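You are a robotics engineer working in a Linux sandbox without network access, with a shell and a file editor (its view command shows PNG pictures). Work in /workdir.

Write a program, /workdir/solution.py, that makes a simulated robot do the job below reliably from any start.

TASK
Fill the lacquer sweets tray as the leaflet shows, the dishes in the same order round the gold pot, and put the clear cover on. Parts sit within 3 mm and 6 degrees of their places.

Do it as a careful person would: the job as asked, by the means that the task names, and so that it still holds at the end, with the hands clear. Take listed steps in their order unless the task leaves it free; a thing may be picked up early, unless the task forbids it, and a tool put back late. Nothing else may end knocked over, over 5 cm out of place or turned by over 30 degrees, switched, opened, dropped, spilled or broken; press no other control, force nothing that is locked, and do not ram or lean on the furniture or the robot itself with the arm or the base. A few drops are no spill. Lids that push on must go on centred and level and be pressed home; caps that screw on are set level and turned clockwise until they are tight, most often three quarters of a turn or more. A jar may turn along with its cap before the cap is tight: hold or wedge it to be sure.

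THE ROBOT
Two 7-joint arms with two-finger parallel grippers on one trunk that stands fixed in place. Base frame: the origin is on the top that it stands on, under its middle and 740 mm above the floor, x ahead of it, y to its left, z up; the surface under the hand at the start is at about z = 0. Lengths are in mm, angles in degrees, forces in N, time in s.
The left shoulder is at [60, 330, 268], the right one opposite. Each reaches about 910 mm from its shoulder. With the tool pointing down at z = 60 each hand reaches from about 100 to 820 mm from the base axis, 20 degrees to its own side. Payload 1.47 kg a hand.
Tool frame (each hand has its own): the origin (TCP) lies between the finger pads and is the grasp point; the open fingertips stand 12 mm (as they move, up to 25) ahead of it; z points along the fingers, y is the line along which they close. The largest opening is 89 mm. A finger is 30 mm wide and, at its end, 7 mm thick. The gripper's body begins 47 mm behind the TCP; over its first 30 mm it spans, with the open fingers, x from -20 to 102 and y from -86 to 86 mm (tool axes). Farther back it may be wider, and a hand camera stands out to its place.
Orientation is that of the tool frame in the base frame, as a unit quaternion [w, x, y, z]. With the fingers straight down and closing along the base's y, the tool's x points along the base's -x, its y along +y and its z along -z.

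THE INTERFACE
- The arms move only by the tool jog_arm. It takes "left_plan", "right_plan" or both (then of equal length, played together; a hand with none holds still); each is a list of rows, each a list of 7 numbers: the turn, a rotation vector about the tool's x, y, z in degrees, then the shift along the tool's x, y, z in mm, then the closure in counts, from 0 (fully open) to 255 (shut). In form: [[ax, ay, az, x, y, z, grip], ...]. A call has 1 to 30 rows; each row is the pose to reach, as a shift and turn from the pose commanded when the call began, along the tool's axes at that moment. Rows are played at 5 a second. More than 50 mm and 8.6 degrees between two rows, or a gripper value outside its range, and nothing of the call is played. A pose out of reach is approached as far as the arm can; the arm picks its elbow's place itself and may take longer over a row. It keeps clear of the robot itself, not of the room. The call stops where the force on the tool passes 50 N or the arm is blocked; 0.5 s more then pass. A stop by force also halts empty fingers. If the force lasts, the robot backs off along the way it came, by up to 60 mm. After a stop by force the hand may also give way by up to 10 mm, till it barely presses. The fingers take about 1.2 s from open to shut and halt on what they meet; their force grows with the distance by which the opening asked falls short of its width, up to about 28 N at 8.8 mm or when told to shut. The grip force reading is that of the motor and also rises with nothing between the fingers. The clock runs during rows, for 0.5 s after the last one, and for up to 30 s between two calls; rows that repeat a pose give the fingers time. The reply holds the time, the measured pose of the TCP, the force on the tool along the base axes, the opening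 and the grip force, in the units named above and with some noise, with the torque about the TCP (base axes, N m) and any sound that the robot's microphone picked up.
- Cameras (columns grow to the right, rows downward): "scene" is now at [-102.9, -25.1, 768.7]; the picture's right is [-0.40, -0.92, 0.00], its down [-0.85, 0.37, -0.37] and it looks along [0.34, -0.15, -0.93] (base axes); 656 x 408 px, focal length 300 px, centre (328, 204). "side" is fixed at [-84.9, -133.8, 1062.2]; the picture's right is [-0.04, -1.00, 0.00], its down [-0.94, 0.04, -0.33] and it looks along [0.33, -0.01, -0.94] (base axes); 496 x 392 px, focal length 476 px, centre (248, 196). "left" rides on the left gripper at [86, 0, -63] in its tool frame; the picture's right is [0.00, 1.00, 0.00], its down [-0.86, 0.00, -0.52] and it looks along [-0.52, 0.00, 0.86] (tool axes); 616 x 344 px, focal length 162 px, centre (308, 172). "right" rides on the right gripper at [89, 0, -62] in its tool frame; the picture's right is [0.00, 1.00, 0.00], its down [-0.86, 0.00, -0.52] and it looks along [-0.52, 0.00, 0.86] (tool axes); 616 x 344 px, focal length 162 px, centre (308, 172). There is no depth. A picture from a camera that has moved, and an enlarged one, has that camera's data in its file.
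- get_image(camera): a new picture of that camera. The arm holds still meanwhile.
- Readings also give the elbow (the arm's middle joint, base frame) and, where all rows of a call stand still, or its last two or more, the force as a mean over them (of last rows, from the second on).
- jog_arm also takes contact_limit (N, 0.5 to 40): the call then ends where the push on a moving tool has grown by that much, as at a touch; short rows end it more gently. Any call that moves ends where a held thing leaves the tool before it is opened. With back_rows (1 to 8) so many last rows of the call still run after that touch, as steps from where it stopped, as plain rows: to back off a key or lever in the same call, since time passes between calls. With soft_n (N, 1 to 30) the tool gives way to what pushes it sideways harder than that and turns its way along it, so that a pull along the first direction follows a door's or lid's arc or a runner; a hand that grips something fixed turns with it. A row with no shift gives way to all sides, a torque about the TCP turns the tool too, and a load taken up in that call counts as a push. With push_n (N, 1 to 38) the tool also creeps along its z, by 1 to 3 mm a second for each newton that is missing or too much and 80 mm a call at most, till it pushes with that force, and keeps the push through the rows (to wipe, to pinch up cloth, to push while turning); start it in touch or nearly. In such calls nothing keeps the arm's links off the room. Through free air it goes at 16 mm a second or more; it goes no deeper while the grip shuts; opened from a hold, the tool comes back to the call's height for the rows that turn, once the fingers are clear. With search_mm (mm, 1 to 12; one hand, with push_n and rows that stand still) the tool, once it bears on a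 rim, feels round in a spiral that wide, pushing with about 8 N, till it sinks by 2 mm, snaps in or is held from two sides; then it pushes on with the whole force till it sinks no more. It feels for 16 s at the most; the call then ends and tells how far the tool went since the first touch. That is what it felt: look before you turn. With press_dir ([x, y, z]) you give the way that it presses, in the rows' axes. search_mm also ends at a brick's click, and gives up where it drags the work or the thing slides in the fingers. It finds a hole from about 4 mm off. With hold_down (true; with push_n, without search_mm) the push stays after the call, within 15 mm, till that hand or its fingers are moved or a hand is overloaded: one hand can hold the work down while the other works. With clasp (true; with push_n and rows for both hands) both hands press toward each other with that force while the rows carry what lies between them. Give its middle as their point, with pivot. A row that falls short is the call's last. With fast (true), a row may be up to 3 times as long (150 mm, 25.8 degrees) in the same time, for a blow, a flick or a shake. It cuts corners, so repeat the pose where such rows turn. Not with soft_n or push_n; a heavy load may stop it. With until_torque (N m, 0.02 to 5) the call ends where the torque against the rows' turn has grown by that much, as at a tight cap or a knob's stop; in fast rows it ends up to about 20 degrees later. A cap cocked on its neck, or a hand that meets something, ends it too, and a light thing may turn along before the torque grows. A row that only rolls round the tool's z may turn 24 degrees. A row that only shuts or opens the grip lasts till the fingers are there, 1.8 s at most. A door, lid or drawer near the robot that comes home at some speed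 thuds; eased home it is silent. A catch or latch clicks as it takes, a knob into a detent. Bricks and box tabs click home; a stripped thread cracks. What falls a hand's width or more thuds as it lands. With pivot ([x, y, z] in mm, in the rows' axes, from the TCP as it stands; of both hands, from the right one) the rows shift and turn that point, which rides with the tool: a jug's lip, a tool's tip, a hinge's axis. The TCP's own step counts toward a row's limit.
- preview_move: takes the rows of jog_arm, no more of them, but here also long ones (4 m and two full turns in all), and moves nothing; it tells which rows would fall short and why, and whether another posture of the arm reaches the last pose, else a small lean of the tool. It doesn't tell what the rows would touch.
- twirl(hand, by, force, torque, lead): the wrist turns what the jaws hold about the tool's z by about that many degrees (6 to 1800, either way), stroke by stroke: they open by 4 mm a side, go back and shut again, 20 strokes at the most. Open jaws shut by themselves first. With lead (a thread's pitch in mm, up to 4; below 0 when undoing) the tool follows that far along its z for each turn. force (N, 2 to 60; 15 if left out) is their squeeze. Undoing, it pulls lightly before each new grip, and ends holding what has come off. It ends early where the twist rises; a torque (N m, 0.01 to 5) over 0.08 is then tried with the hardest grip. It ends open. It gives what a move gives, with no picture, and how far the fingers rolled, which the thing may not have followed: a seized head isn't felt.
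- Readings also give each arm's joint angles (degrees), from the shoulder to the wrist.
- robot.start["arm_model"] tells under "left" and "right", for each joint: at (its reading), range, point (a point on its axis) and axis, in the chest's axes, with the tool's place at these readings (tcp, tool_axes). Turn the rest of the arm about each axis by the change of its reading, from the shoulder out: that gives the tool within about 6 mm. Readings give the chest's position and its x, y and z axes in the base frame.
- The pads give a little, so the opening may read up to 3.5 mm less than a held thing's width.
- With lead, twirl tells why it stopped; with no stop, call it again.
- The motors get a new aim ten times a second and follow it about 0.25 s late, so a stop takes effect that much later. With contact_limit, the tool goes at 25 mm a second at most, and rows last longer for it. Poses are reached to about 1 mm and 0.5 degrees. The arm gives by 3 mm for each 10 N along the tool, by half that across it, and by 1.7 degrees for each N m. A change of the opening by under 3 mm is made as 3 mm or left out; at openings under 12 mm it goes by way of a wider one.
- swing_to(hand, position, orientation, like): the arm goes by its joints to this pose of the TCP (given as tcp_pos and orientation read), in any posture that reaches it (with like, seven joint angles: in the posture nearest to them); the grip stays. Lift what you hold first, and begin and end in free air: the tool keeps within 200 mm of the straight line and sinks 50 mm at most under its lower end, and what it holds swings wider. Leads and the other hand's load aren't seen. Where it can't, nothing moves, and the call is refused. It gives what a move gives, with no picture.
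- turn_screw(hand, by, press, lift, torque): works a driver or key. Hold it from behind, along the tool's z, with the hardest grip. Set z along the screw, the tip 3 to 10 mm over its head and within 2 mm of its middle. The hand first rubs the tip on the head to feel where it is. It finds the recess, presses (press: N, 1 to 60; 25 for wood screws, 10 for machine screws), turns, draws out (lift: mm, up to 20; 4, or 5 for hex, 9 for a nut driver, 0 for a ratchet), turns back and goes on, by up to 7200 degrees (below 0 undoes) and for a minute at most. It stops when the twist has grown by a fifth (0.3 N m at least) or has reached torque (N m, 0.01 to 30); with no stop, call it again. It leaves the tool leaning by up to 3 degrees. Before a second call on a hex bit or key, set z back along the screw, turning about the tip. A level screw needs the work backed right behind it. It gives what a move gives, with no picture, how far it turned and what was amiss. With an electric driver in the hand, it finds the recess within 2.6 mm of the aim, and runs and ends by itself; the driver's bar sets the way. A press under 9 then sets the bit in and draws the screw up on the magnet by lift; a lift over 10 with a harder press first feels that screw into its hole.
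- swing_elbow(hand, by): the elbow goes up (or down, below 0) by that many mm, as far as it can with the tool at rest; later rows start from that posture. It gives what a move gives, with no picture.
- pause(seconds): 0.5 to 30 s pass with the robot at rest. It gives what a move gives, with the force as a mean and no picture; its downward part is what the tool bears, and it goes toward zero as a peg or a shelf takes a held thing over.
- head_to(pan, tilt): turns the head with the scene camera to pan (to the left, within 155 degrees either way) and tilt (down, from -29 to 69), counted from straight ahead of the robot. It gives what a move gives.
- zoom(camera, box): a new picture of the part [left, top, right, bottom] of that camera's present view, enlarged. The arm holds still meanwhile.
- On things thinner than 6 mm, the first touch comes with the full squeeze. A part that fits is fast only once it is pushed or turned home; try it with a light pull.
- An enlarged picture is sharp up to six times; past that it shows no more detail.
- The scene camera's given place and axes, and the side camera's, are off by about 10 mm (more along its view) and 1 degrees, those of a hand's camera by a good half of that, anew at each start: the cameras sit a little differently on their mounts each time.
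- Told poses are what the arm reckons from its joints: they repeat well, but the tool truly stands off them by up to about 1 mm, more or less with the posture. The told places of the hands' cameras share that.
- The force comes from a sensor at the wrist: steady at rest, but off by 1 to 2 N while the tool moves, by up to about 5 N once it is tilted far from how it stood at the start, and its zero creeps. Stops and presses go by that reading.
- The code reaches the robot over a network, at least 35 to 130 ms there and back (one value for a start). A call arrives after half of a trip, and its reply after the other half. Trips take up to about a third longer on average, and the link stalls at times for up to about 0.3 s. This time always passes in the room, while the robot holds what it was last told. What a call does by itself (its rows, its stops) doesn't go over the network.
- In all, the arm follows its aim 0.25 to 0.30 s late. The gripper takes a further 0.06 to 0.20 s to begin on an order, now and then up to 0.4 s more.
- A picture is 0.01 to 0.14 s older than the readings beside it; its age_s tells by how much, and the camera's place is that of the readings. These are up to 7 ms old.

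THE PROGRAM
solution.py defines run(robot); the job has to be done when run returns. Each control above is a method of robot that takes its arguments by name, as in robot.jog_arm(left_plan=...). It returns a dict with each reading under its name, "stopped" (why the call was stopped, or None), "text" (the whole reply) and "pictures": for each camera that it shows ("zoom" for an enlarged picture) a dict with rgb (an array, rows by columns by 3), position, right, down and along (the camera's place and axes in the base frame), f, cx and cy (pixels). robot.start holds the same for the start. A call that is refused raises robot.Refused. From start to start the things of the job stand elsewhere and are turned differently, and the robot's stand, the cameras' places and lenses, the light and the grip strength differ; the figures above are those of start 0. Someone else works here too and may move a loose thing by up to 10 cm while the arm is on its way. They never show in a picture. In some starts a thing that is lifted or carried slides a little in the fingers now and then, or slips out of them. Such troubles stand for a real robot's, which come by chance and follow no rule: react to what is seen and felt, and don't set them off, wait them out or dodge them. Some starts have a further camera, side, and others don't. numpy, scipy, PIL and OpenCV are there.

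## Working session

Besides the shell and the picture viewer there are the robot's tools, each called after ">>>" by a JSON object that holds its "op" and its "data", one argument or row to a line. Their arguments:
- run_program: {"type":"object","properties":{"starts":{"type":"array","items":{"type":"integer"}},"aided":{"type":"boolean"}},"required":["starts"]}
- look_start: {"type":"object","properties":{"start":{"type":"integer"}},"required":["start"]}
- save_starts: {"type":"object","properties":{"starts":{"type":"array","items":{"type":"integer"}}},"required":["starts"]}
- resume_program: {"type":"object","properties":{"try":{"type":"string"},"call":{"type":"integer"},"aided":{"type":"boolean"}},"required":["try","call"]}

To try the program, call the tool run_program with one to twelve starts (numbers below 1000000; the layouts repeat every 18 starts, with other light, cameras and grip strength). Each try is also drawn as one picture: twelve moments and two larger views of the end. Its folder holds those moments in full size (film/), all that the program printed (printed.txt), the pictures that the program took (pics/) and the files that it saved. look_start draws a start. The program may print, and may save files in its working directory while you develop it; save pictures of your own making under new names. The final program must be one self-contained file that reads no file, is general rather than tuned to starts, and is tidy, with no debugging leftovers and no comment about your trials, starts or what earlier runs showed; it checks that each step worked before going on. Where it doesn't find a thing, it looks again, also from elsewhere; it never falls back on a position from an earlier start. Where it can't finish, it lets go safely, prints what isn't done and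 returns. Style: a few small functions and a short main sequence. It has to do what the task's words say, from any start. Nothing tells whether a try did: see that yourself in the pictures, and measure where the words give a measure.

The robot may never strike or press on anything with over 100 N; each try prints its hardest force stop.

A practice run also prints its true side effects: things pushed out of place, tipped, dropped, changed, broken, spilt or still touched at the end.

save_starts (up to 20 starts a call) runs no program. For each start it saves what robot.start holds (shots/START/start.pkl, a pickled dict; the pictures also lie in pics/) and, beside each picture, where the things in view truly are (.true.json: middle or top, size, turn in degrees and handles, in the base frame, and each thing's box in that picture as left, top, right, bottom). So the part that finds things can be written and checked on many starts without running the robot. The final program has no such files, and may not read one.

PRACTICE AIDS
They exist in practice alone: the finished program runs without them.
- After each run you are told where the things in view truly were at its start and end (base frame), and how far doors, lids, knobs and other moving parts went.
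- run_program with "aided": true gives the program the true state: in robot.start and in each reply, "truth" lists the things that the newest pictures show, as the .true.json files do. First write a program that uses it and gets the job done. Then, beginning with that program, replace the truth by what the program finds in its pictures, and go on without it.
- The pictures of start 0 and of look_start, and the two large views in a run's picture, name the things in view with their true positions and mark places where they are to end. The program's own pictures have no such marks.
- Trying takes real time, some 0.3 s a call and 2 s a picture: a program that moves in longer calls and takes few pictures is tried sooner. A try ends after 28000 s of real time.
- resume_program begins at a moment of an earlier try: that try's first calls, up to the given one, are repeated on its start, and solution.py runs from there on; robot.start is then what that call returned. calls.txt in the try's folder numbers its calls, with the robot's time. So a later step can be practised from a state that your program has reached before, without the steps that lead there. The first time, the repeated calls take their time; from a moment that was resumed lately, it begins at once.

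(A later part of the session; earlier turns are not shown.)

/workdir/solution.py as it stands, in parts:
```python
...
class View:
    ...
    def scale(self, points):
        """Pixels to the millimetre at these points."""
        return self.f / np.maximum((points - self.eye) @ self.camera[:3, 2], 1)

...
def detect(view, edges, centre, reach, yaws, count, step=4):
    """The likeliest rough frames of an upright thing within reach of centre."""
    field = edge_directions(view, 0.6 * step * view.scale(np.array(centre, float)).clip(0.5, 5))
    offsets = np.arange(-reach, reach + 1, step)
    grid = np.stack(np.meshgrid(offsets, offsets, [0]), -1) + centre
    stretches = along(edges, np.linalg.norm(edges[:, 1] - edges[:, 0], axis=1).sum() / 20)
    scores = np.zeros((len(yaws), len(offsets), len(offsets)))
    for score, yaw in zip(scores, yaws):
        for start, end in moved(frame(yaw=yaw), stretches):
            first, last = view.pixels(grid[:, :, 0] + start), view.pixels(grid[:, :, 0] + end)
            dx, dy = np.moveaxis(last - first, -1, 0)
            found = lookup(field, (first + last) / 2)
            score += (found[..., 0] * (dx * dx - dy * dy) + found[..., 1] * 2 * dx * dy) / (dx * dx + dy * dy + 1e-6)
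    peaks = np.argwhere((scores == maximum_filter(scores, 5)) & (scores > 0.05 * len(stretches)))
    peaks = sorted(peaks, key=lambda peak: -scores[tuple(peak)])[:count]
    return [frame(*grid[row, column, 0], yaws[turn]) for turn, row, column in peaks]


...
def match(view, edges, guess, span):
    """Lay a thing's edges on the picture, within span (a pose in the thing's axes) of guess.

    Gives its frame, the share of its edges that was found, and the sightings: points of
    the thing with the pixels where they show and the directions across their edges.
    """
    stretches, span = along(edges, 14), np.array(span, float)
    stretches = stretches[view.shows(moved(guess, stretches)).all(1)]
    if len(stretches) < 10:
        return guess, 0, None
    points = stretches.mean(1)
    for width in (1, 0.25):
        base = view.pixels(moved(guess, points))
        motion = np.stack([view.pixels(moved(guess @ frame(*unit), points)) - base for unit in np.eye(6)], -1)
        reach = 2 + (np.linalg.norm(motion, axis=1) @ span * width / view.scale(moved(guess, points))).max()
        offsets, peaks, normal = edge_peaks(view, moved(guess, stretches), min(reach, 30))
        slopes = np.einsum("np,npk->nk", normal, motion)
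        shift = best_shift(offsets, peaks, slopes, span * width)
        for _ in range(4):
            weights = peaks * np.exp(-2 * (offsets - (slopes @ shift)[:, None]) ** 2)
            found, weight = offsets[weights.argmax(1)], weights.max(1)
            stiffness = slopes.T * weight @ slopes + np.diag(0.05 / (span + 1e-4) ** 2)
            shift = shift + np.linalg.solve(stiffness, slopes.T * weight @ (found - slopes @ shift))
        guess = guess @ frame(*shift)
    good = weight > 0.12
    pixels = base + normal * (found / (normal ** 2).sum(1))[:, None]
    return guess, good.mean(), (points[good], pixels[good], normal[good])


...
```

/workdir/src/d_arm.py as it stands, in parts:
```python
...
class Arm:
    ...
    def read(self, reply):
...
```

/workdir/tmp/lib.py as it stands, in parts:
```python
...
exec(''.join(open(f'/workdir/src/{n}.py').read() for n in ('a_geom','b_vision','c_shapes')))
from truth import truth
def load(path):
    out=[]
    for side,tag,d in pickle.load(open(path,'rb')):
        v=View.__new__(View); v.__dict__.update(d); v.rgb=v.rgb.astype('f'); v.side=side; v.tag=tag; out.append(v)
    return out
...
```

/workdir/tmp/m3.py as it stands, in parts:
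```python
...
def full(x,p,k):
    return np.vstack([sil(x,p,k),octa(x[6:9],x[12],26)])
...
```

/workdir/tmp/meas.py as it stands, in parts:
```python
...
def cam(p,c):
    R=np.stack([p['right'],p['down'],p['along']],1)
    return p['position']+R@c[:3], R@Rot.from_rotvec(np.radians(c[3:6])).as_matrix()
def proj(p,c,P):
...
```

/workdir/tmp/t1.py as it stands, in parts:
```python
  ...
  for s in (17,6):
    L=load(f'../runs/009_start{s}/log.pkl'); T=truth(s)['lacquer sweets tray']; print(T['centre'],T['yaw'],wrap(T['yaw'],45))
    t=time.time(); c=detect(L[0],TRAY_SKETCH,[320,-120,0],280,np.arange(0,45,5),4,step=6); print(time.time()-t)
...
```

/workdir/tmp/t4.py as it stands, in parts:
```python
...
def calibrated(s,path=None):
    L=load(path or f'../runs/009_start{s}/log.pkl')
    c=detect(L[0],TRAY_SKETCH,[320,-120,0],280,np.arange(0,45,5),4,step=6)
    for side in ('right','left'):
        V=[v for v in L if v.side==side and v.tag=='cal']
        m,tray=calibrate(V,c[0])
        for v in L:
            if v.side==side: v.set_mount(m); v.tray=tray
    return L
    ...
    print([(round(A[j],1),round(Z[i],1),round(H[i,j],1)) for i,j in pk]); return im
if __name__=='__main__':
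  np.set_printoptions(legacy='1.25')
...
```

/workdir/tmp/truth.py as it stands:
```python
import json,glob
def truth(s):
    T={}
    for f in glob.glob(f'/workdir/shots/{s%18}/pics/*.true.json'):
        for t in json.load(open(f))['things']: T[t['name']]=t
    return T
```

View /workdir/tmp/a.png

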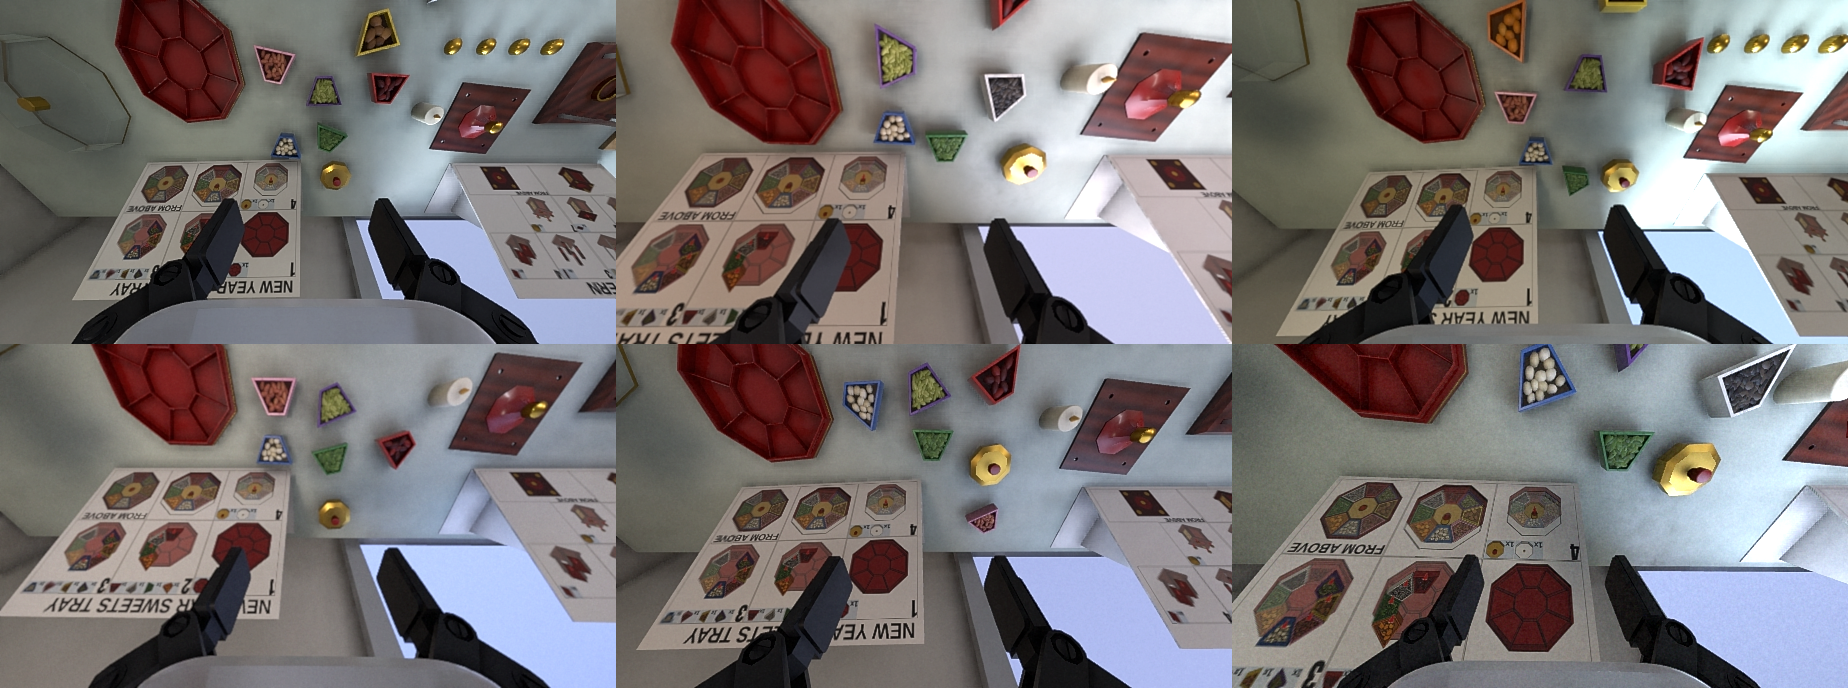

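```bash
cd /workdir/src && cat > a_geom.py <<'E'
"""Fill the lacquer sweets tray as its leaflet shows, and put the clear cover on.

Lengths are in mm and angles in degrees. A pose is [x, y, z, yaw, pitch, roll], a frame
its 4x4 matrix. A thing's frame lies in the middle of its foot. A hand's frame lies at
the TCP, with x toward the hand's camera, y along the jaws' travel and z up the wrist.
"""
from collections import namedtuple
from itertools import product

import cv2
import numpy as np
from numpy.linalg import inv, norm
from scipy.ndimage import gaussian_filter1d, maximum_filter, maximum_filter1d
from scipy.optimize import least_squares, linear_sum_assignment
from scipy.spatial import ConvexHull
from scipy.spatial.transform import Rotation


class Trouble(Exception):
    """A step did not work."""


# ---------------------------------------------------------------- geometry

def frame(x=0, y=0, z=0, yaw=0, pitch=0, roll=0):
    matrix = np.eye(4)
    matrix[:3, :3] = Rotation.from_euler("ZYX", [yaw, pitch, roll], degrees=True).as_matrix()
    matrix[:3, 3] = x, y, z
    return matrix


def pose_of(matrix):
    return np.r_[matrix[:3, 3], Rotation.from_matrix(matrix[:3, :3]).as_euler("ZYX", degrees=True)]


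def moved(matrix, points):
    return np.asarray(points, float) @ matrix[:3, :3].T + matrix[:3, 3]


def near(first, second, shift, turn):
    change = inv(first) @ second
    return norm(change[:3, 3]) < shift and Rotation.from_matrix(change[:3, :3]).magnitude() < np.radians(turn)


def wrap(angle, period=360):
    return (angle + period / 2) % period - period / 2


def heading(angle):
    return np.stack([np.cos(np.radians(angle)), np.sin(np.radians(angle))], -1)


def octagon(apothem, z):
    return np.c_[heading(45 * np.arange(8) - 22.5) * apothem / np.cos(np.pi / 8), np.full(8, z)]


def trapezoid(inset, z):
    """A dish's outline, its long side toward +x."""
    x = np.array([1, 1, -1, -1]) * (27 - inset)
    half = 38 - (27 - x) * np.tan(np.pi / 8) - inset / np.cos(np.pi / 8)
    return np.c_[x, half * [-1, 1, 1, -1], np.full(4, z)]


def sides(*polygons):
    return np.concatenate([np.stack([corners, np.roll(corners, -1, 0)], 1) for corners in polygons])


def cut(lines, length):
    """Cut lines into edges of about that length, leaving out their ends."""
    edges = []
    for start, end in lines:
        count = max(1, round(norm(end - start) / length))
        cuts = start + np.linspace(0.08, 0.92, count + 1)[:, None] * (end - start)
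        edges += zip(cuts[:-1], cuts[1:])
    return np.array(edges)
E
cat > b_vision.py <<'E'


# ---------------------------------------------------------------- vision

class View:
    """A hand camera's picture; mount is the pose by which the camera sits off its told frame."""

    def __init__(self, picture, mount):
        self.rgb = picture["rgb"].astype(np.float32)
        self.f, self.centre = picture["f"], np.array([picture["cx"], picture["cy"]]) - 0.5
        self.size = np.array(self.rgb.shape[1::-1])
        self.told = np.eye(4)
        self.told[:3] = np.stack([picture[key] for key in ("right", "down", "along", "position")], 1)
        self.set_mount(mount)

    def set_mount(self, mount):
        self.camera = self.told @ frame(*mount)
        self.eye = self.camera[:3, 3]

    def scale(self, points):
        """Pixels to the millimetre at these points."""
        return self.f / np.maximum((points - self.eye) @ self.camera[:3, 2], 1)

    def pixels(self, points):
        return (points - self.eye) @ self.camera[:3, :2] * self.scale(points)[..., None] + self.centre

    def shows(self, points):
        pixels = self.pixels(points)
        return ((pixels > 2) & (pixels < self.size - 3)).all(-1)

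    def hides(self, solids, points):
        """Which points lie within the outline of one of these convex solids."""
        mask = np.zeros(self.rgb.shape[:2], np.uint8)
        for corners in solids:
            cv2.fillConvexPoly(mask, cv2.convexHull(self.pixels(corners).round().astype(np.int32)), 1)
        return self.sample(points, cv2.dilate(mask, np.ones((5, 5)))) > 0

    def sample(self, points, image=None):
        return lookup(self.rgb if image is None else image, self.pixels(points)[None])[0]


def lookup(image, pixels):
    return cv2.remap(image, pixels.astype(np.float32), None, cv2.INTER_LINEAR, borderMode=cv2.BORDER_REPLICATE)


def edge_directions(view, blur):
    """Each pixel's edge direction, as cosine and sine of twice its angle, times its clearness."""
    image = cv2.GaussianBlur(np.log(view.rgb + 20), (0, 0), 0.9)
    gx, gy = (cv2.Sobel(image, cv2.CV_32F, *order, scale=1 / 8) for order in ((1, 0), (0, 1)))
    xx, yy, xy = (gx * gx).sum(2), (gy * gy).sum(2), (gx * gy).sum(2)
    field = cv2.GaussianBlur(np.dstack([yy - xx, -2 * xy]) / (xx + yy + 0.003)[..., None], (0, 0), blur)
    field[[0, -1]] = field[:, [0, -1]] = 0
    return field


def detect(view, edges, centre, reach, yaws, count, step=4):
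    """The likeliest rough frames of an upright thing within reach of centre."""
    field = edge_directions(view, 0.6 * step * view.scale(np.r_[centre, 0]).clip(0.5, 5))
    offsets = np.arange(-reach, reach + 1, step)
    grid = np.dstack(np.meshgrid(offsets + centre[0], offsets + centre[1], 0))
    scores = np.zeros((len(yaws), len(offsets), len(offsets)))
    for score, yaw in zip(scores, yaws):
        for start, end in moved(frame(yaw=yaw), edges):
            first, last = view.pixels(grid + start), view.pixels(grid + end)
            dx, dy = np.moveaxis(last - first, -1, 0)
            found = lookup(field, (first + last) / 2)
            score += (found[..., 0] * (dx * dx - dy * dy) + found[..., 1] * 2 * dx * dy) / (dx * dx + dy * dy + 1e-6)
    peaks = np.argwhere((scores == maximum_filter(scores, 5)) & (scores > 0.05 * len(edges)))
    peaks = sorted(peaks, key=lambda peak: -scores[tuple(peak)])[:count]
    return [frame(*grid[row, column], yaws[turn]) for turn, row, column in peaks]


def edge_peaks(view, edges, reach, step=0.125):
    """The contrast across each edge, at its peaks and zero between, by offset in mm."""
    points = view.pixels(np.linspace(edges[:, 0], edges[:, 1], 9))
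    tangent, scale = points[-1] - points[0], view.scale(edges.mean(1))[:, None]
    normal = tangent[:, ::-1] * [-1, 1] / norm(tangent, axis=1, keepdims=True)
    offsets = np.arange(-reach, reach + step, step)
    across = (normal * scale)[:, None] * offsets[:, None]
    profile = np.mean([lookup(view.rgb, row[:, None] + across) for row in points], 0)
    blur = max(0.25, 0.7 / np.median(scale)) / step
    slope = norm(gaussian_filter1d(profile, blur, axis=1, order=1), axis=2) * blur
    contrast = slope / (gaussian_filter1d(profile.mean(2), 3 * blur, axis=1) + 25)
    peaks = (slope == maximum_filter1d(slope, 5, axis=1)) & (contrast > 0.015)
    return offsets, peaks * contrast / (contrast + 0.08), normal / scale


def best_shift(offsets, peaks, slopes, span):
    """The change of pose within span that lays the most edges on peaks."""
    random, rows = np.random.default_rng(0), np.arange(len(peaks))
    shifts = random.uniform(-1, 1, (12000, 6)) * span
    step = offsets[1] - offsets[0]
    for width in (0.9, 0.6, 0.4, 0.3):
        soft = gaussian_filter1d(peaks, width / step, axis=1)
        index = np.rint((shifts @ slopes.T - offsets[0]) / step).astype(int).clip(0, len(offsets) - 1)
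        best = shifts[np.argsort(-soft[rows, index].sum(1))[:150]]
        jitter = random.normal(size=(3000, 6)) * width / (np.abs(slopes).max(0) + 1e-3)
        shifts = np.r_[best, (np.repeat(best, 20, 0) + jitter).clip(-span, span)]
    return best[0]


Match = namedtuple("Match", "frame share points pixels normals")


def match(view, edges, guess, span):
    """Lay a thing's edges on the picture, within span (a pose in the thing's axes) of guess.

    Gives its frame, the share of its edges that was found, and for these their middles,
    the pixels where they show and the directions across them.
    """
    edges, span = edges[view.shows(moved(guess, edges)).all(1)], np.array(span, float)
    if len(edges) < 12:
        return Match(guess, 0, *[None] * 3)
    points = edges.mean(1)
    for width in (1, 0.25):
        base = view.pixels(moved(guess, points))
        motion = np.stack([view.pixels(moved(guess @ frame(*unit), points)) - base for unit in np.eye(6)], -1)
        reach = 2 + (norm(motion, axis=1) @ span * width / view.scale(moved(guess, points))).max()
        offsets, peaks, normals = edge_peaks(view, moved(guess, edges), min(reach, 30))
        slopes = np.einsum("np,npk->nk", normals, motion)
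        shift = best_shift(offsets, peaks, slopes, span * width)
        for _ in range(4):
            weights = peaks * np.exp(-2 * (offsets - (slopes @ shift)[:, None]) ** 2)
            found, weight = offsets[weights.argmax(1)], weights.max(1)
            stiffness = slopes.T * weight @ slopes + np.diag(0.05 / (span + 1e-4) ** 2)
            shift = shift + np.linalg.solve(stiffness, slopes.T * weight @ (found - slopes @ shift))
        guess = guess @ frame(*shift)
    good, pixels = weight > 0.12, base + normals * (found / (normals ** 2).sum(1))[:, None]
    return Match(guess, good.mean(), points[good], pixels[good], (normals / norm(normals, axis=1)[:, None])[good])
E
cat > c_shapes.py <<'E'


# ---------------------------------------------------------------- the things

FLOOR, LEDGE, RIM, SLOT_RADIUS = 6, 16, 26, 72
DISH_EDGES = cut(sides(trapezoid(0, 36), trapezoid(3.2, 36)), 14)
POT_EDGES = cut(sides(octagon(40, 26), octagon(30, 32)), 12)
COVER_EDGES = cut(sides(octagon(108.3, 1), octagon(108.3, 5.5)), 25)
TRAY_SKETCH = cut(np.r_[sides(octagon(107, 20)), np.stack([octagon(44, 16), octagon(95, 16)], 1)], 50)
COVER_SKETCH = cut(sides(octagon(108.3, 3), octagon(11.5, 73)), 45)


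def leaflet_edges():
    """The leaflet's border and its drawings of the tray, as seen from the middle of its front foot."""
    drawings = [octagon(1, 0) * [high, wide, 0] + [up, left, 0] for up, left, high, wide in
                ((186, 136, 45, 50), (184, 1, 41, 46), (47, 136, 39, 43), (63, 1, 52, 57), (63, -134, 51, 51))]
    border = np.array([[0, -211, 0], [297, -211, 0], [297, 211, 0], [0, 211, 0]])
    return moved(frame(z=7, pitch=-60), cut(sides(border, *drawings), 70))


def bare_tray_edges(view, tray):
    """The empty tray's outline as this camera sees it, and the inside of its rim."""
    eye, lines = moved(inv(tray), view.eye), [*sides(octagon(100.4, RIM))]
    for side in range(8):
        out = heading(45 * side) @ eye[:2]
        outermost = max([(109, 0), (109, LEDGE), (102.4, RIM)], key=lambda step: (step[0] - out) / (eye[2] - step[1]))
        lines.append(sides(octagon(*outermost))[side])
    return cut(lines, 14)
E
cd ../tmp && sed -i 's/^from truth import truth/from truth import truth\nnp.set_printoptions(legacy="1.25")/' lib.py && cat > t6.py <<'E'
from lib import *
def calibrate(views, tray):
    mount=np.zeros(6)
    for span in ((14,14,8,4,0,0),(2,2,2,1,0,0)):
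        S=[]
        for v in views: v.set_mount(mount); S.append(match(v,bare_tray_edges(v,tray),tray,span))
        def res(x):
            t=tray@frame(x[6],x[7],0,x[8]); out=[x[:6]/[8,8,8,1,1,1]*.3]
            for v,m in zip(views,S):
                v.set_mount(x[:6]); out.append(((v.pixels(moved(t,m.points))-m.pixels)*m.normals).sum(1))
            return np.concatenate(out)
        r=least_squares(res,np.r_[mount,0,0,0],loss='cauchy',f_scale=.4)
        mount=r.x[:6]; tray=tray@frame(r.x[6],r.x[7],0,r.x[8])
    return mount,tray
def calibrated(s):
    L=load(f'../runs/009_start{s}/log.pkl')
    c=detect(L[0],TRAY_SKETCH,[320,-120],280,np.arange(0,45,5),4,step=6)
    for side in ('right','left'):
        m,tray=calibrate([v for v in L if v.side==side and v.tag=='cal'],c[0]); print(m,pose_of(tray))
        for v in L:
            if v.side==side: v.set_mount(m); v.tray=tray
    return L
def nearest(T,f):
    n=min(T,key=lambda n:norm(T[n]['centre'][:2]-f[:2,3])); return n[:12],(f[:2,3]-T[n]['centre'][:2]).round(1),round(wrap(pose_of(f)[3]-T[n]['yaw'],360 if 'dish' in n else 45),1)
if __name__=='__main__':
  for s in (17,6):
    L=calibrated(s); T=truth(s); V={v.tag:v for v in L}; ty=T['lacquer sweets tray']['centre'][1];tx=T['lacquer sweets tray']['centre'][0]
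    t=time.time(); c=detect(V['leaflet'],leaflet_edges(),[tx+200,ty+40],150,np.arange(-12,13,3),3,step=6); print('leaflet',time.time()-t,[pose_of(f)[[0,1,3]] for f in c],T['leaflet']['centre'],T['leaflet']['yaw'])
    print(match(V['leaflet'],leaflet_edges(),c[0],(8,8,0,3,0,0))[1])
    for f in detect(V['cover'],COVER_SKETCH,[300,ty-310],230,np.arange(0,45,5),4):
        m=match(V['cover'],COVER_EDGES,f,(5,5,0,4,0,0)); print('cover',nearest(T,f),nearest(T,m.frame),round(m.share,2),V['cover'].sample(moved(f,[[0,0,74]])))
    for tag,c in (('far',[490,ty+330]),('near',[170,ty+300])):
        t=time.time(); C=detect(V[tag],cut(sides(trapezoid(1.6,36)),20),c,240,np.arange(0,360,10),24); print(tag,time.time()-t)
        for f in C:
            m=match(V[tag],DISH_EDGES,f,(4,4,0,7,0,0)); print('   ',nearest(T,m.frame),round(m.share,2))
        print(time.time()-t)
        for f in detect(V[tag],POT_EDGES[::2],c,240,np.arange(0,45,9),4):
            m=match(V[tag],POT_EDGES,f,(4,4,0,7,0,0)); print('   pot',nearest(T,m.frame),round(m.share,2))
E
python3 t6.py
```

```text
[ 5.82 -3.23  0.3   0.06 -0.24 -0.09] [276.87  69.96   0.     5.59   0.     0.  ]
[ 0.4  -2.7  -0.3  -0.27  0.44 -0.7 ] [276.41  70.5    0.     6.05   0.     0.  ]
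leaflet 0.12433719635009766 [array([429.,  92.,  -6.]), array([435., 218.,   0.]), array([609., 236.,  -9.])] [526.0, 82.0, 133.0] -94.0
0.6190476190476191
cover ('clear cover', array([-2., -1.]), -3.0) ('clear cover', array([0.6, 1.6]), 0.2) 0.5 [[101.38  81.62  35.28]]
cover ('clear cover', array([-2., -1.]), 2.0) ('clear cover', array([0.6, 1.6]), 0.1) 0.5 [[101.38  81.62  35.28]]
cover ('leaflet', array([ -52., -124.]), 19.0) ('leaflet', array([ -57.2, -120.7]), 16.3) 0.22 [[82.92 76.77 63.14]]
cover ('leaflet', array([ -56., -104.]), 4.0) ('leaflet', array([ -58.5, -107.7]), 2.5) 0.15 [[73.   55.44 47.25]]
far 0.37250399589538574
    ('blue lotus s', array([-1.2,  0. ]), 1.6) 0.6
    ('pink peanut ', array([-0.2, -2.2]), 0.6) 0.5
    ('green pumpki', array([-1.1, -0.2]), -0.3) 0.5
    ('pink peanut ', array([-18.4, -90.2]), -89.3) 0.39
    ('pink peanut ', array([-20.2, -84.4]), 25.9) 0.4
    ('white melon ', array([-2.9, -6. ]), 0.5) 0.5
    ('lacquer swee', array([19.7, 89.1]), -7.7) 0.43
    ('green pumpki', array([-6.6, -0.6]), -113.3) 0.37
    ('pink peanut ', array([-20. , -87.9]), 157.8) 0.43
    ('blue lotus s', array([6.1, 5.1]), 113.4) 0.47
    ('white melon ', array([ 0.6, -0.6]), -112.5) 0.44
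    ('pink peanut ', array([-1.8, -1.7]), -100.3) 0.33
    ('pink peanut ', array([-3. ,  0.4]), 112.8) 0.33
    ('green pumpki', array([-3.3,  1.6]), 113.1) 0.4
    ('blue lotus s', array([-3.2,  1.2]), -111.8) 0.47
    ('red date dis', array([ 26.9, -11.6]), 113.5) 0.5
    ('red date dis', array([25. , -6.4]), 0.7) 0.5
    ('gold candy p', array([-16.8,  -9.6]), 0.2) 0.33
    ('pink peanut ', array([  1.6, -52.5]), -179.4) 0.37
    ('pink peanut ', array([ 20.1, -42.3]), -179.4) 0.43
    ('battery cand', array([  2.8, -35.1]), -4.2) 0.3
    ('blue lotus s', array([ 4.6, 19.6]), -131.7) 0.47
    ('white melon ', array([30.7, -4.1]), 0.7) 0.21
    ('battery cand', array([85.2, 59.7]), 3.5) 0.23
0.7814192771911621
   pot ('gold candy p', array([-3.3,  0.6]), -0.2) 0.92
   pot ('gold candy p', array([-3.3,  0.5]), 0.0) 0.92
   pot ('green pumpki', array([-4.6,  0.3]), -179.1) 0.32
   pot ('pink peanut ', array([2.3, 5.5]), -154.8) 0.38
near 0.36412906646728516
    ('red date dis', array([-3. ,  0.2]), 0.3) 0.83
    ('yellow walnu', array([-3., -1.]), 0.1) 0.57
    ('orange kumqu', array([-0.9,  0.1]), 0.8) 0.9
    ('white melon ', array([-2.7,  0.3]), 0.3) 0.8
    ('pink peanut ', array([-1.1,  1.1]), 0.5) 1.0
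    ('purple raisi', array([-2. ,  1.3]), 1.1) 0.5
    ('green pumpki', array([-2.7,  0.9]), 0.1) 1.0
    ('lacquer swee', array([47.6, 60.4]), 0.2) 0.8
    ('lacquer swee', array([ 3.2, 74.1]), 0.0) 0.7
    ('red date dis', array([-4.3, -1.9]), 113.0) 0.67
    ('green pumpki', array([-4.8, -0.8]), -112.3) 0.76
    ('yellow walnu', array([-5.6, -1.8]), -112.4) 0.33
    ('orange kumqu', array([11. ,  3.9]), -111.7) 0.6
    ('red date dis', array([-0.1, -0.2]), -112.6) 0.63
    ('pink peanut ', array([-3.3,  2.5]), 112.9) 0.67
    ('white melon ', array([-4.4,  2.3]), 112.7) 0.53
    ('orange kumqu', array([ 1.5, -0.7]), 113.8) 0.5
    ('red date dis', array([ 21.1, -25.5]), -135.4) 0.47
    ('yellow walnu', array([-0.2,  1.5]), 111.7) 0.43
    ('lacquer swee', array([-50.4,  61.5]), -22.4) 0.37
    ('lacquer swee', array([55.2, 61.2]), 22.5) 0.63
    ('pink peanut ', array([-2.4, -4.9]), -112.3) 0.6
    ('purple raisi', array([-1., -1.]), 113.1) 0.47
    ('orange kumqu', array([14.3, -2.7]), 135.8) 0.6
0.765174150466919
   pot ('purple raisi', array([3.2, 4.9]), 2.4) 0.22
   pot ('red date dis', array([  2.9, -12.4]), 94.8) 0.38
   pot ('orange kumqu', array([ 0.7, -6.8]), 24.6) 0.32
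   pot ('orange kumqu', array([10.3,  1.1]), 3.2) 0.32
[ 1.05  2.98 -3.67 -0.14  0.38 -0.59] [ 259.95 -257.44    0.     40.33    0.      0.  ]
[-4.34 -1.1  -6.68 -0.24 -0.2   0.69] [ 259.19 -257.93    0.     40.17    0.      0.  ]
leaflet 0.11970901489257812 [array([ 460., -200.,   -3.]), array([460., -74.,   0.]), array([466., -92.,  12.])] [555.0, -203.0, 133.0] -92.0
0.5319148936170213
cover ('clear cover', array([ 1., -1.]), 0.0) ('clear cover', array([-1.7, -2.5]), 0.3) 0.45 [[76.09 59.72 24.52]]
cover ('clear cover', array([ 1., -1.]), -5.0) ('clear cover', array([2.7, 1.9]), 0.1) 0.34 [[76.09 59.72 24.52]]
cover ('lacquer swee', array([-42., -80.]), 0.0) ('lacquer swee', array([-42.4, -77.4]), 2.7) 0.17 [[70.16 28.31 28.15]]
cover ('lacquer swee', array([-38., -84.]), 5.0) ('lacquer swee', array([-36.7, -84.8]), 7.5) 0.16 [[76.25 30.62 30.88]]
far 0.39323997497558594
    ('white melon ', array([-1.2, -0.9]), -0.0) 0.8
    ('green pumpki', array([-1.3, -0.5]), -0.2) 0.63
    ('blue lotus s', array([-1. , -1.6]), 0.3) 0.63
    ('blue lotus s', array([0.9, 1. ]), 112.5) 0.5
    ('green pumpki', array([-4.8, -1.1]), -111.5) 0.53
    ('white melon ', array([-3.1, -2.8]), -111.5) 0.57
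    ('white melon ', array([-5.1,  1.8]), 121.0) 0.57
    ('blue lotus s', array([-0. ,  0.7]), -112.0) 0.5
    ('green pumpki', array([-1.6,  1.8]), 113.9) 0.47
    ('blue lotus s', array([28. , -4.4]), 136.0) 0.47
    ('lacquer swee', array([34. , 96.9]), -22.3) 0.57
    ('battery cand', array([  0.7, -38.9]), -10.3) 0.43
    ('blue lotus s', array([29.4, 24.1]), -124.8) 0.37
    ('leaflet', array([ 59.5, 130. ]), -3.0) 0.37
    ('lacquer swee', array([35.4, 94.6]), -0.2) 0.63
    ('blue lotus s', array([-16.6, -98.6]), -167.8) 0.27
    ('blue lotus s', array([21.3, 16. ]), 0.6) 0.4
    ('leaflet', array([14.8, 61.8]), -8.7) 0.4
    ('purple raisi', array([21.4,  5.8]), 0.8) 0.56
    ('blue lotus s', array([-13.2, -52.8]), -110.9) 0.42
    ('gold candy p', array([  3.5, -22.2]), 16.1) 0.4
    ('leaflet', array([-29.5,  34. ]), 11.6) 0.4
    ('leaflet', array([13.4, 81.3]), 12.9) 0.43
    ('gold candy p', array([ 8. , 15.2]), 20.8) 0.43
0.8277454376220703
   pot ('gold candy p', array([-2.2,  0.4]), 0.3) 0.98
   pot ('blue lotus s', array([7.6, 0.3]), 11.2) 0.35
   pot ('green pumpki', array([ 1. , -2.4]), -177.7) 0.48
   pot ('white melon ', array([ -1.7, -11.8]), 159.0) 0.4
near 0.3802297115325928
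    ('orange kumqu', array([-0.6, -0.5]), -0.1) 1.0
    ('white melon ', array([-0.7, -0.4]), -0.0) 1.0
    ('yellow walnu', array([-1.9, -1.5]), 0.3) 0.87
    ('red date dis', array([-2.1, -0.9]), 0.7) 0.83
    ('purple raisi', array([-1.3, -0.3]), 0.5) 0.93
    ('orange kumqu', array([-0.7, -0.5]), -0.1) 0.97
    ('blue lotus s', array([-1.1, -0.2]), -0.2) 1.0
    ('pink peanut ', array([-0.7, -1.4]), 0.6) 0.9
    ('orange kumqu', array([ 1.5, -2.2]), 112.7) 0.73
    ('yellow walnu', array([-3.9,  0.4]), 112.8) 0.7
    ('white melon ', array([-0.4,  3.1]), 112.7) 0.67
    ('red date dis', array([-1.8,  1.9]), -4.2) 0.63
    ('orange kumqu', array([1.6, 1. ]), -113.0) 0.77
    ('white melon ', array([-1.6, -2.7]), -112.5) 0.7
    ('pink peanut ', array([-3.2, -0.6]), 113.1) 0.77
    ('red date dis', array([1.2, 2. ]), -114.6) 0.57
    ('yellow walnu', array([2.8, 4.9]), -102.9) 0.4
    ('blue lotus s', array([-0.2,  2.8]), 102.6) 0.63
    ('lacquer swee', array([58.7, 64.2]), 0.5) 0.67
    ('blue lotus s', array([0.7, 1.6]), -112.7) 0.83
    ('lacquer swee', array([11.7, 81.2]), -0.1) 0.7
    ('purple raisi', array([ 0.3, -2.9]), 113.4) 0.63
    ('purple raisi', array([7.6, 6.4]), -112.2) 0.67
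    ('red date dis', array([-3.8, -4.1]), 113.4) 0.53
0.8327662944793701
   pot ('red date dis', array([ 4.4, -0. ]), -0.8) 0.3
   pot ('yellow walnu', array([2.7, 5.5]), -153.6) 0.32
   pot ('orange kumqu', array([11. ,  3.1]), 0.7) 0.5
   pot ('orange kumqu', array([10.9,  1.3]), 46.7) 0.48
```

```bash
cd /workdir/src && python3 - <<'E'
s=open('b_vision.py').read()
s=s.replace('''def detect(view, edges, centre, reach, yaws, count, step=4):
    """The likeliest rough frames of an upright thing within reach of centre."""''','''def detect(view, edges, centre, reach, yaws, step=4):
    """Scores and rough frames of upright things with these edges within reach of centre, best first."""''')
s=s.replace('''    peaks = np.argwhere((scores == maximum_filter(scores, 5)) & (scores > 0.05 * len(edges)))
    peaks = sorted(peaks, key=lambda peak: -scores[tuple(peak)])[:count]
    return [frame(*grid[row, column], yaws[turn]) for turn, row, column in peaks]
''','''    best, turn = scores.max(0) / len(edges), scores.argmax(0)
    peaks = map(tuple, np.argwhere((best == maximum_filter(best, 2 * (30 // step) + 1)) & (best > 0.05)))
    return [(best[at], frame(*grid[at], yaws[turn[at]])) for at in sorted(peaks, key=lambda at: -best[at])]
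''')
open('b_vision.py','w').write(s)
E
cat >> c_shapes.py <<'E'


def tint(view, points):
    """The logarithm of the colour at these points, against that of the picture at large."""
    return np.log((np.median(view.sample(points), 0) + 8) / (np.median(view.rgb, (0, 1)) + 8))


def dish_colours(view, place):
    rim = cut(sides(trapezoid(1.6, 36)), 4).mean(1)
    filling = cut(sides(*[trapezoid(inset, 30) for inset in (9, 13, 17)]), 3).mean(1)
    return np.r_[tint(view, moved(place, rim)), tint(view, moved(place, filling))]
E
cd ../tmp && sed -i 's/np.arange(0,45,5),4,step=6)/np.arange(0,45,5),step=6)/; s/v.tag==.cal.\],c\[0\])/v.tag=="cal"],c[0][1])/' t6.py && cat > t7.py <<'E'
from t6 import *
R=[]
for s in (17,6):
    L=calibrated(s); T=truth(s); V={v.tag:v for v in L}; ty=T['lacquer sweets tray']['centre'][1];tx=T['lacquer sweets tray']['centre'][0]
    f=lambda c:[(round(a,2),nearest(T,b)[0]) for a,b in c]
    print(f(detect(V['over'],TRAY_SKETCH,[320,-120],280,np.arange(0,45,5),6)[:3]))
    print(f(detect(V['leaflet'],leaflet_edges(),[tx+200,ty+40],150,np.arange(-12,13,3),6)[:3]))
    print(f(detect(V['cover'],COVER_SKETCH,[300,ty-310],230,np.arange(0,45,5))[:3]))
    for tag,c in (('far',[490,ty+330]),('near',[170,ty+300])):
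        print(f(detect(V[tag],POT_EDGES[::2],c,240,np.arange(0,45,9))[:3]))
        C=detect(V[tag],cut(sides(trapezoid(1.6,36)),20),c,240,np.arange(0,360,10))[:11]; print(f(C))
        for sc,g in C:
            m=match(V[tag],DISH_EDGES,g,(4,4,0,7,0,0)); n,d,y=nearest(T,m.frame)
            if norm(d)<5 and abs(y)<5: R.append((n,s,tag,dish_colours(V[tag],m.frame)))
    for v in L:
        if v.tag.endswith('dish'):
            m=match(v,DISH_EDGES,frame(*T[v.tag]['centre'][:2],0,T[v.tag]['yaw']),(6,6,0,7,0,0)); print(nearest(T,m.frame),m.share); R.append((v.tag[:12],s,'close',dish_colours(v,m.frame)))
for r in sorted(R,key=lambda r:r[0]): print(*r)
E
python3 t7.py
```

```text
[ 5.82 -3.23  0.3   0.06 -0.24 -0.09] [276.87  69.96   0.     5.59   0.     0.  ]
[ 0.4  -2.7  -0.3  -0.27  0.44 -0.7 ] [276.41  70.5    0.     6.05   0.     0.  ]
[(0.7, 'lacquer swee'), (0.24, 'leaflet'), (0.21, 'clear cover')]
[(0.43, 'leaflet'), (0.28, 'pink peanut '), (0.15, 'leaflet')]
[(0.43, 'clear cover'), (0.21, 'leaflet'), (0.16, 'lacquer swee')]
[(0.62, 'gold candy p'), (0.37, 'green pumpki'), (0.34, 'pink peanut ')]
[(0.64, 'blue lotus s'), (0.64, 'pink peanut '), (0.61, 'green pumpki'), (0.56, 'lacquer swee'), (0.51, 'white melon '), (0.41, 'red date dis'), (0.39, 'gold candy p'), (0.37, 'battery cand'), (0.37, 'battery cand'), (0.36, 'leaflet'), (0.36, 'pink peanut ')]
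[(0.39, 'purple raisi'), (0.37, 'red date dis'), (0.34, 'orange kumqu')]
[(0.83, 'red date dis'), (0.8, 'yellow walnu'), (0.77, 'orange kumqu'), (0.76, 'white melon '), (0.75, 'pink peanut '), (0.68, 'purple raisi'), (0.64, 'green pumpki'), (0.63, 'lacquer swee'), (0.62, 'lacquer swee'), (0.51, 'lacquer swee'), (0.41, 'yellow walnu')]
('red date dis', array([-0.8, -0.1]), 0.3) 1.0
('white melon ', array([-1.6, -0.1]), 0.6) 1.0
('green pumpki', array([-1.9,  0.3]), 0.2) 1.0
('pink peanut ', array([-1. ,  0.6]), 0.4) 1.0
[ 1.05  2.98 -3.67 -0.14  0.38 -0.59] [ 259.95 -257.44    0.     40.33    0.      0.  ]
[-4.34 -1.1  -6.68 -0.24 -0.2   0.69] [ 259.19 -257.93    0.     40.17    0.      0.  ]
[(0.68, 'lacquer swee'), (0.2, 'orange kumqu'), (0.19, 'blue lotus s')]
[(0.48, 'leaflet'), (0.25, 'blue lotus s'), (0.21, 'leaflet')]
[(0.43, 'clear cover'), (0.2, 'lacquer swee'), (0.15, 'lacquer swee')]
[(0.57, 'gold candy p'), (0.37, 'blue lotus s'), (0.34, 'green pumpki')]
[(0.74, 'white melon '), (0.65, 'green pumpki'), (0.64, 'blue lotus s'), (0.41, 'lacquer swee'), (0.4, 'battery cand'), (0.39, 'leaflet'), (0.37, 'leaflet'), (0.36, 'purple raisi'), (0.36, 'blue lotus s'), (0.36, 'gold candy p'), (0.36, 'leaflet')]
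[(0.38, 'red date dis'), (0.35, 'yellow walnu'), (0.34, 'orange kumqu')]
[(0.81, 'orange kumqu'), (0.81, 'white melon '), (0.78, 'yellow walnu'), (0.74, 'red date dis'), (0.72, 'purple raisi'), (0.69, 'blue lotus s'), (0.66, 'pink peanut '), (0.49, 'lacquer swee'), (0.48, 'lacquer swee'), (0.47, 'lacquer swee'), (0.4, 'yellow walnu')]
('white melon ', array([0.2, 0.2]), 0.2) 1.0
('green pumpki', array([-0.7,  0.2]), 0.3) 1.0
('blue lotus s', array([-1. ,  0.5]), -0.1) 1.0
('purple raisi', array([-0.8,  0.2]), 0.6) 1.0
blue lotus s 17 far [-0.37 -0.25  0.12  0.25  0.13  0.04]
blue lotus s 6 far [-0.71 -0.44  0.    0.12  0.06  0.04]
blue lotus s 6 near [-0.54 -0.33  0.1   0.08 -0.01 -0.08]
blue lotus s 6 close [-0.87 -0.44  0.13  0.1   0.06 -0.02]
green pumpki 17 far [-0.44 -0.12 -0.49 -0.37 -0.18 -0.66]
green pumpki 17 near [-0.59 -0.21 -0.56 -0.53 -0.34 -0.69]
green pumpki 17 close [-0.47 -0.11 -0.55 -0.52 -0.35 -0.85]
green pumpki 6 far [-0.48 -0.09 -0.41 -0.45 -0.22 -0.66]
green pumpki 6 close [-0.59 -0.15 -0.59 -0.56 -0.34 -0.85]
orange kumqu 17 near [ 0.17 -0.36 -0.9  -0.08 -0.6  -1.45]
orange kumqu 6 near [ 0.29 -0.25 -0.83 -0.01 -0.54 -1.36]
pink peanut  17 far [ 0.35 -0.04  0.07  0.1  -0.46 -0.58]
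pink peanut  17 near [ 0.2  -0.19 -0.   -0.26 -0.77 -0.88]
pink peanut  17 close [ 0.32 -0.04  0.15 -0.18 -0.61 -0.75]
pink peanut  6 near [ 0.28 -0.09  0.1  -0.09 -0.62 -0.73]
purple raisi 17 near [-0.65 -0.91 -0.5  -0.3  -0.35 -0.8 ]
purple raisi 6 near [-0.31 -0.61  0.   -0.05 -0.05 -0.52]
purple raisi 6 close [-0.31 -0.65 -0.01 -0.1  -0.1  -0.65]
red date dis 17 near [ 0.08 -0.72 -0.71 -0.62 -1.24 -1.16]
red date dis 17 close [ 0.15 -0.74 -0.82 -0.87 -1.63 -1.59]
red date dis 6 near [ 0.14 -0.72 -0.65 -0.57 -1.43 -1.34]
white melon  17 near [ 0.21  0.18  0.23 -0.97 -1.03 -0.98]
white melon  17 close [ 0.37  0.31  0.33 -0.93 -1.05 -1.05]
white melon  6 far [ 0.59  0.6   0.67 -0.64 -0.66 -0.59]
white melon  6 near [ 0.47  0.46  0.55 -0.76 -0.8  -0.72]
white melon  6 close [ 0.37  0.32  0.34 -0.95 -1.03 -1.  ]
yellow walnu 17 near [ 0.23  0.09 -0.6  -0.42 -0.75 -1.14]
yellow walnu 6 near [ 0.36  0.21 -0.52 -0.3  -0.69 -1.12]
```

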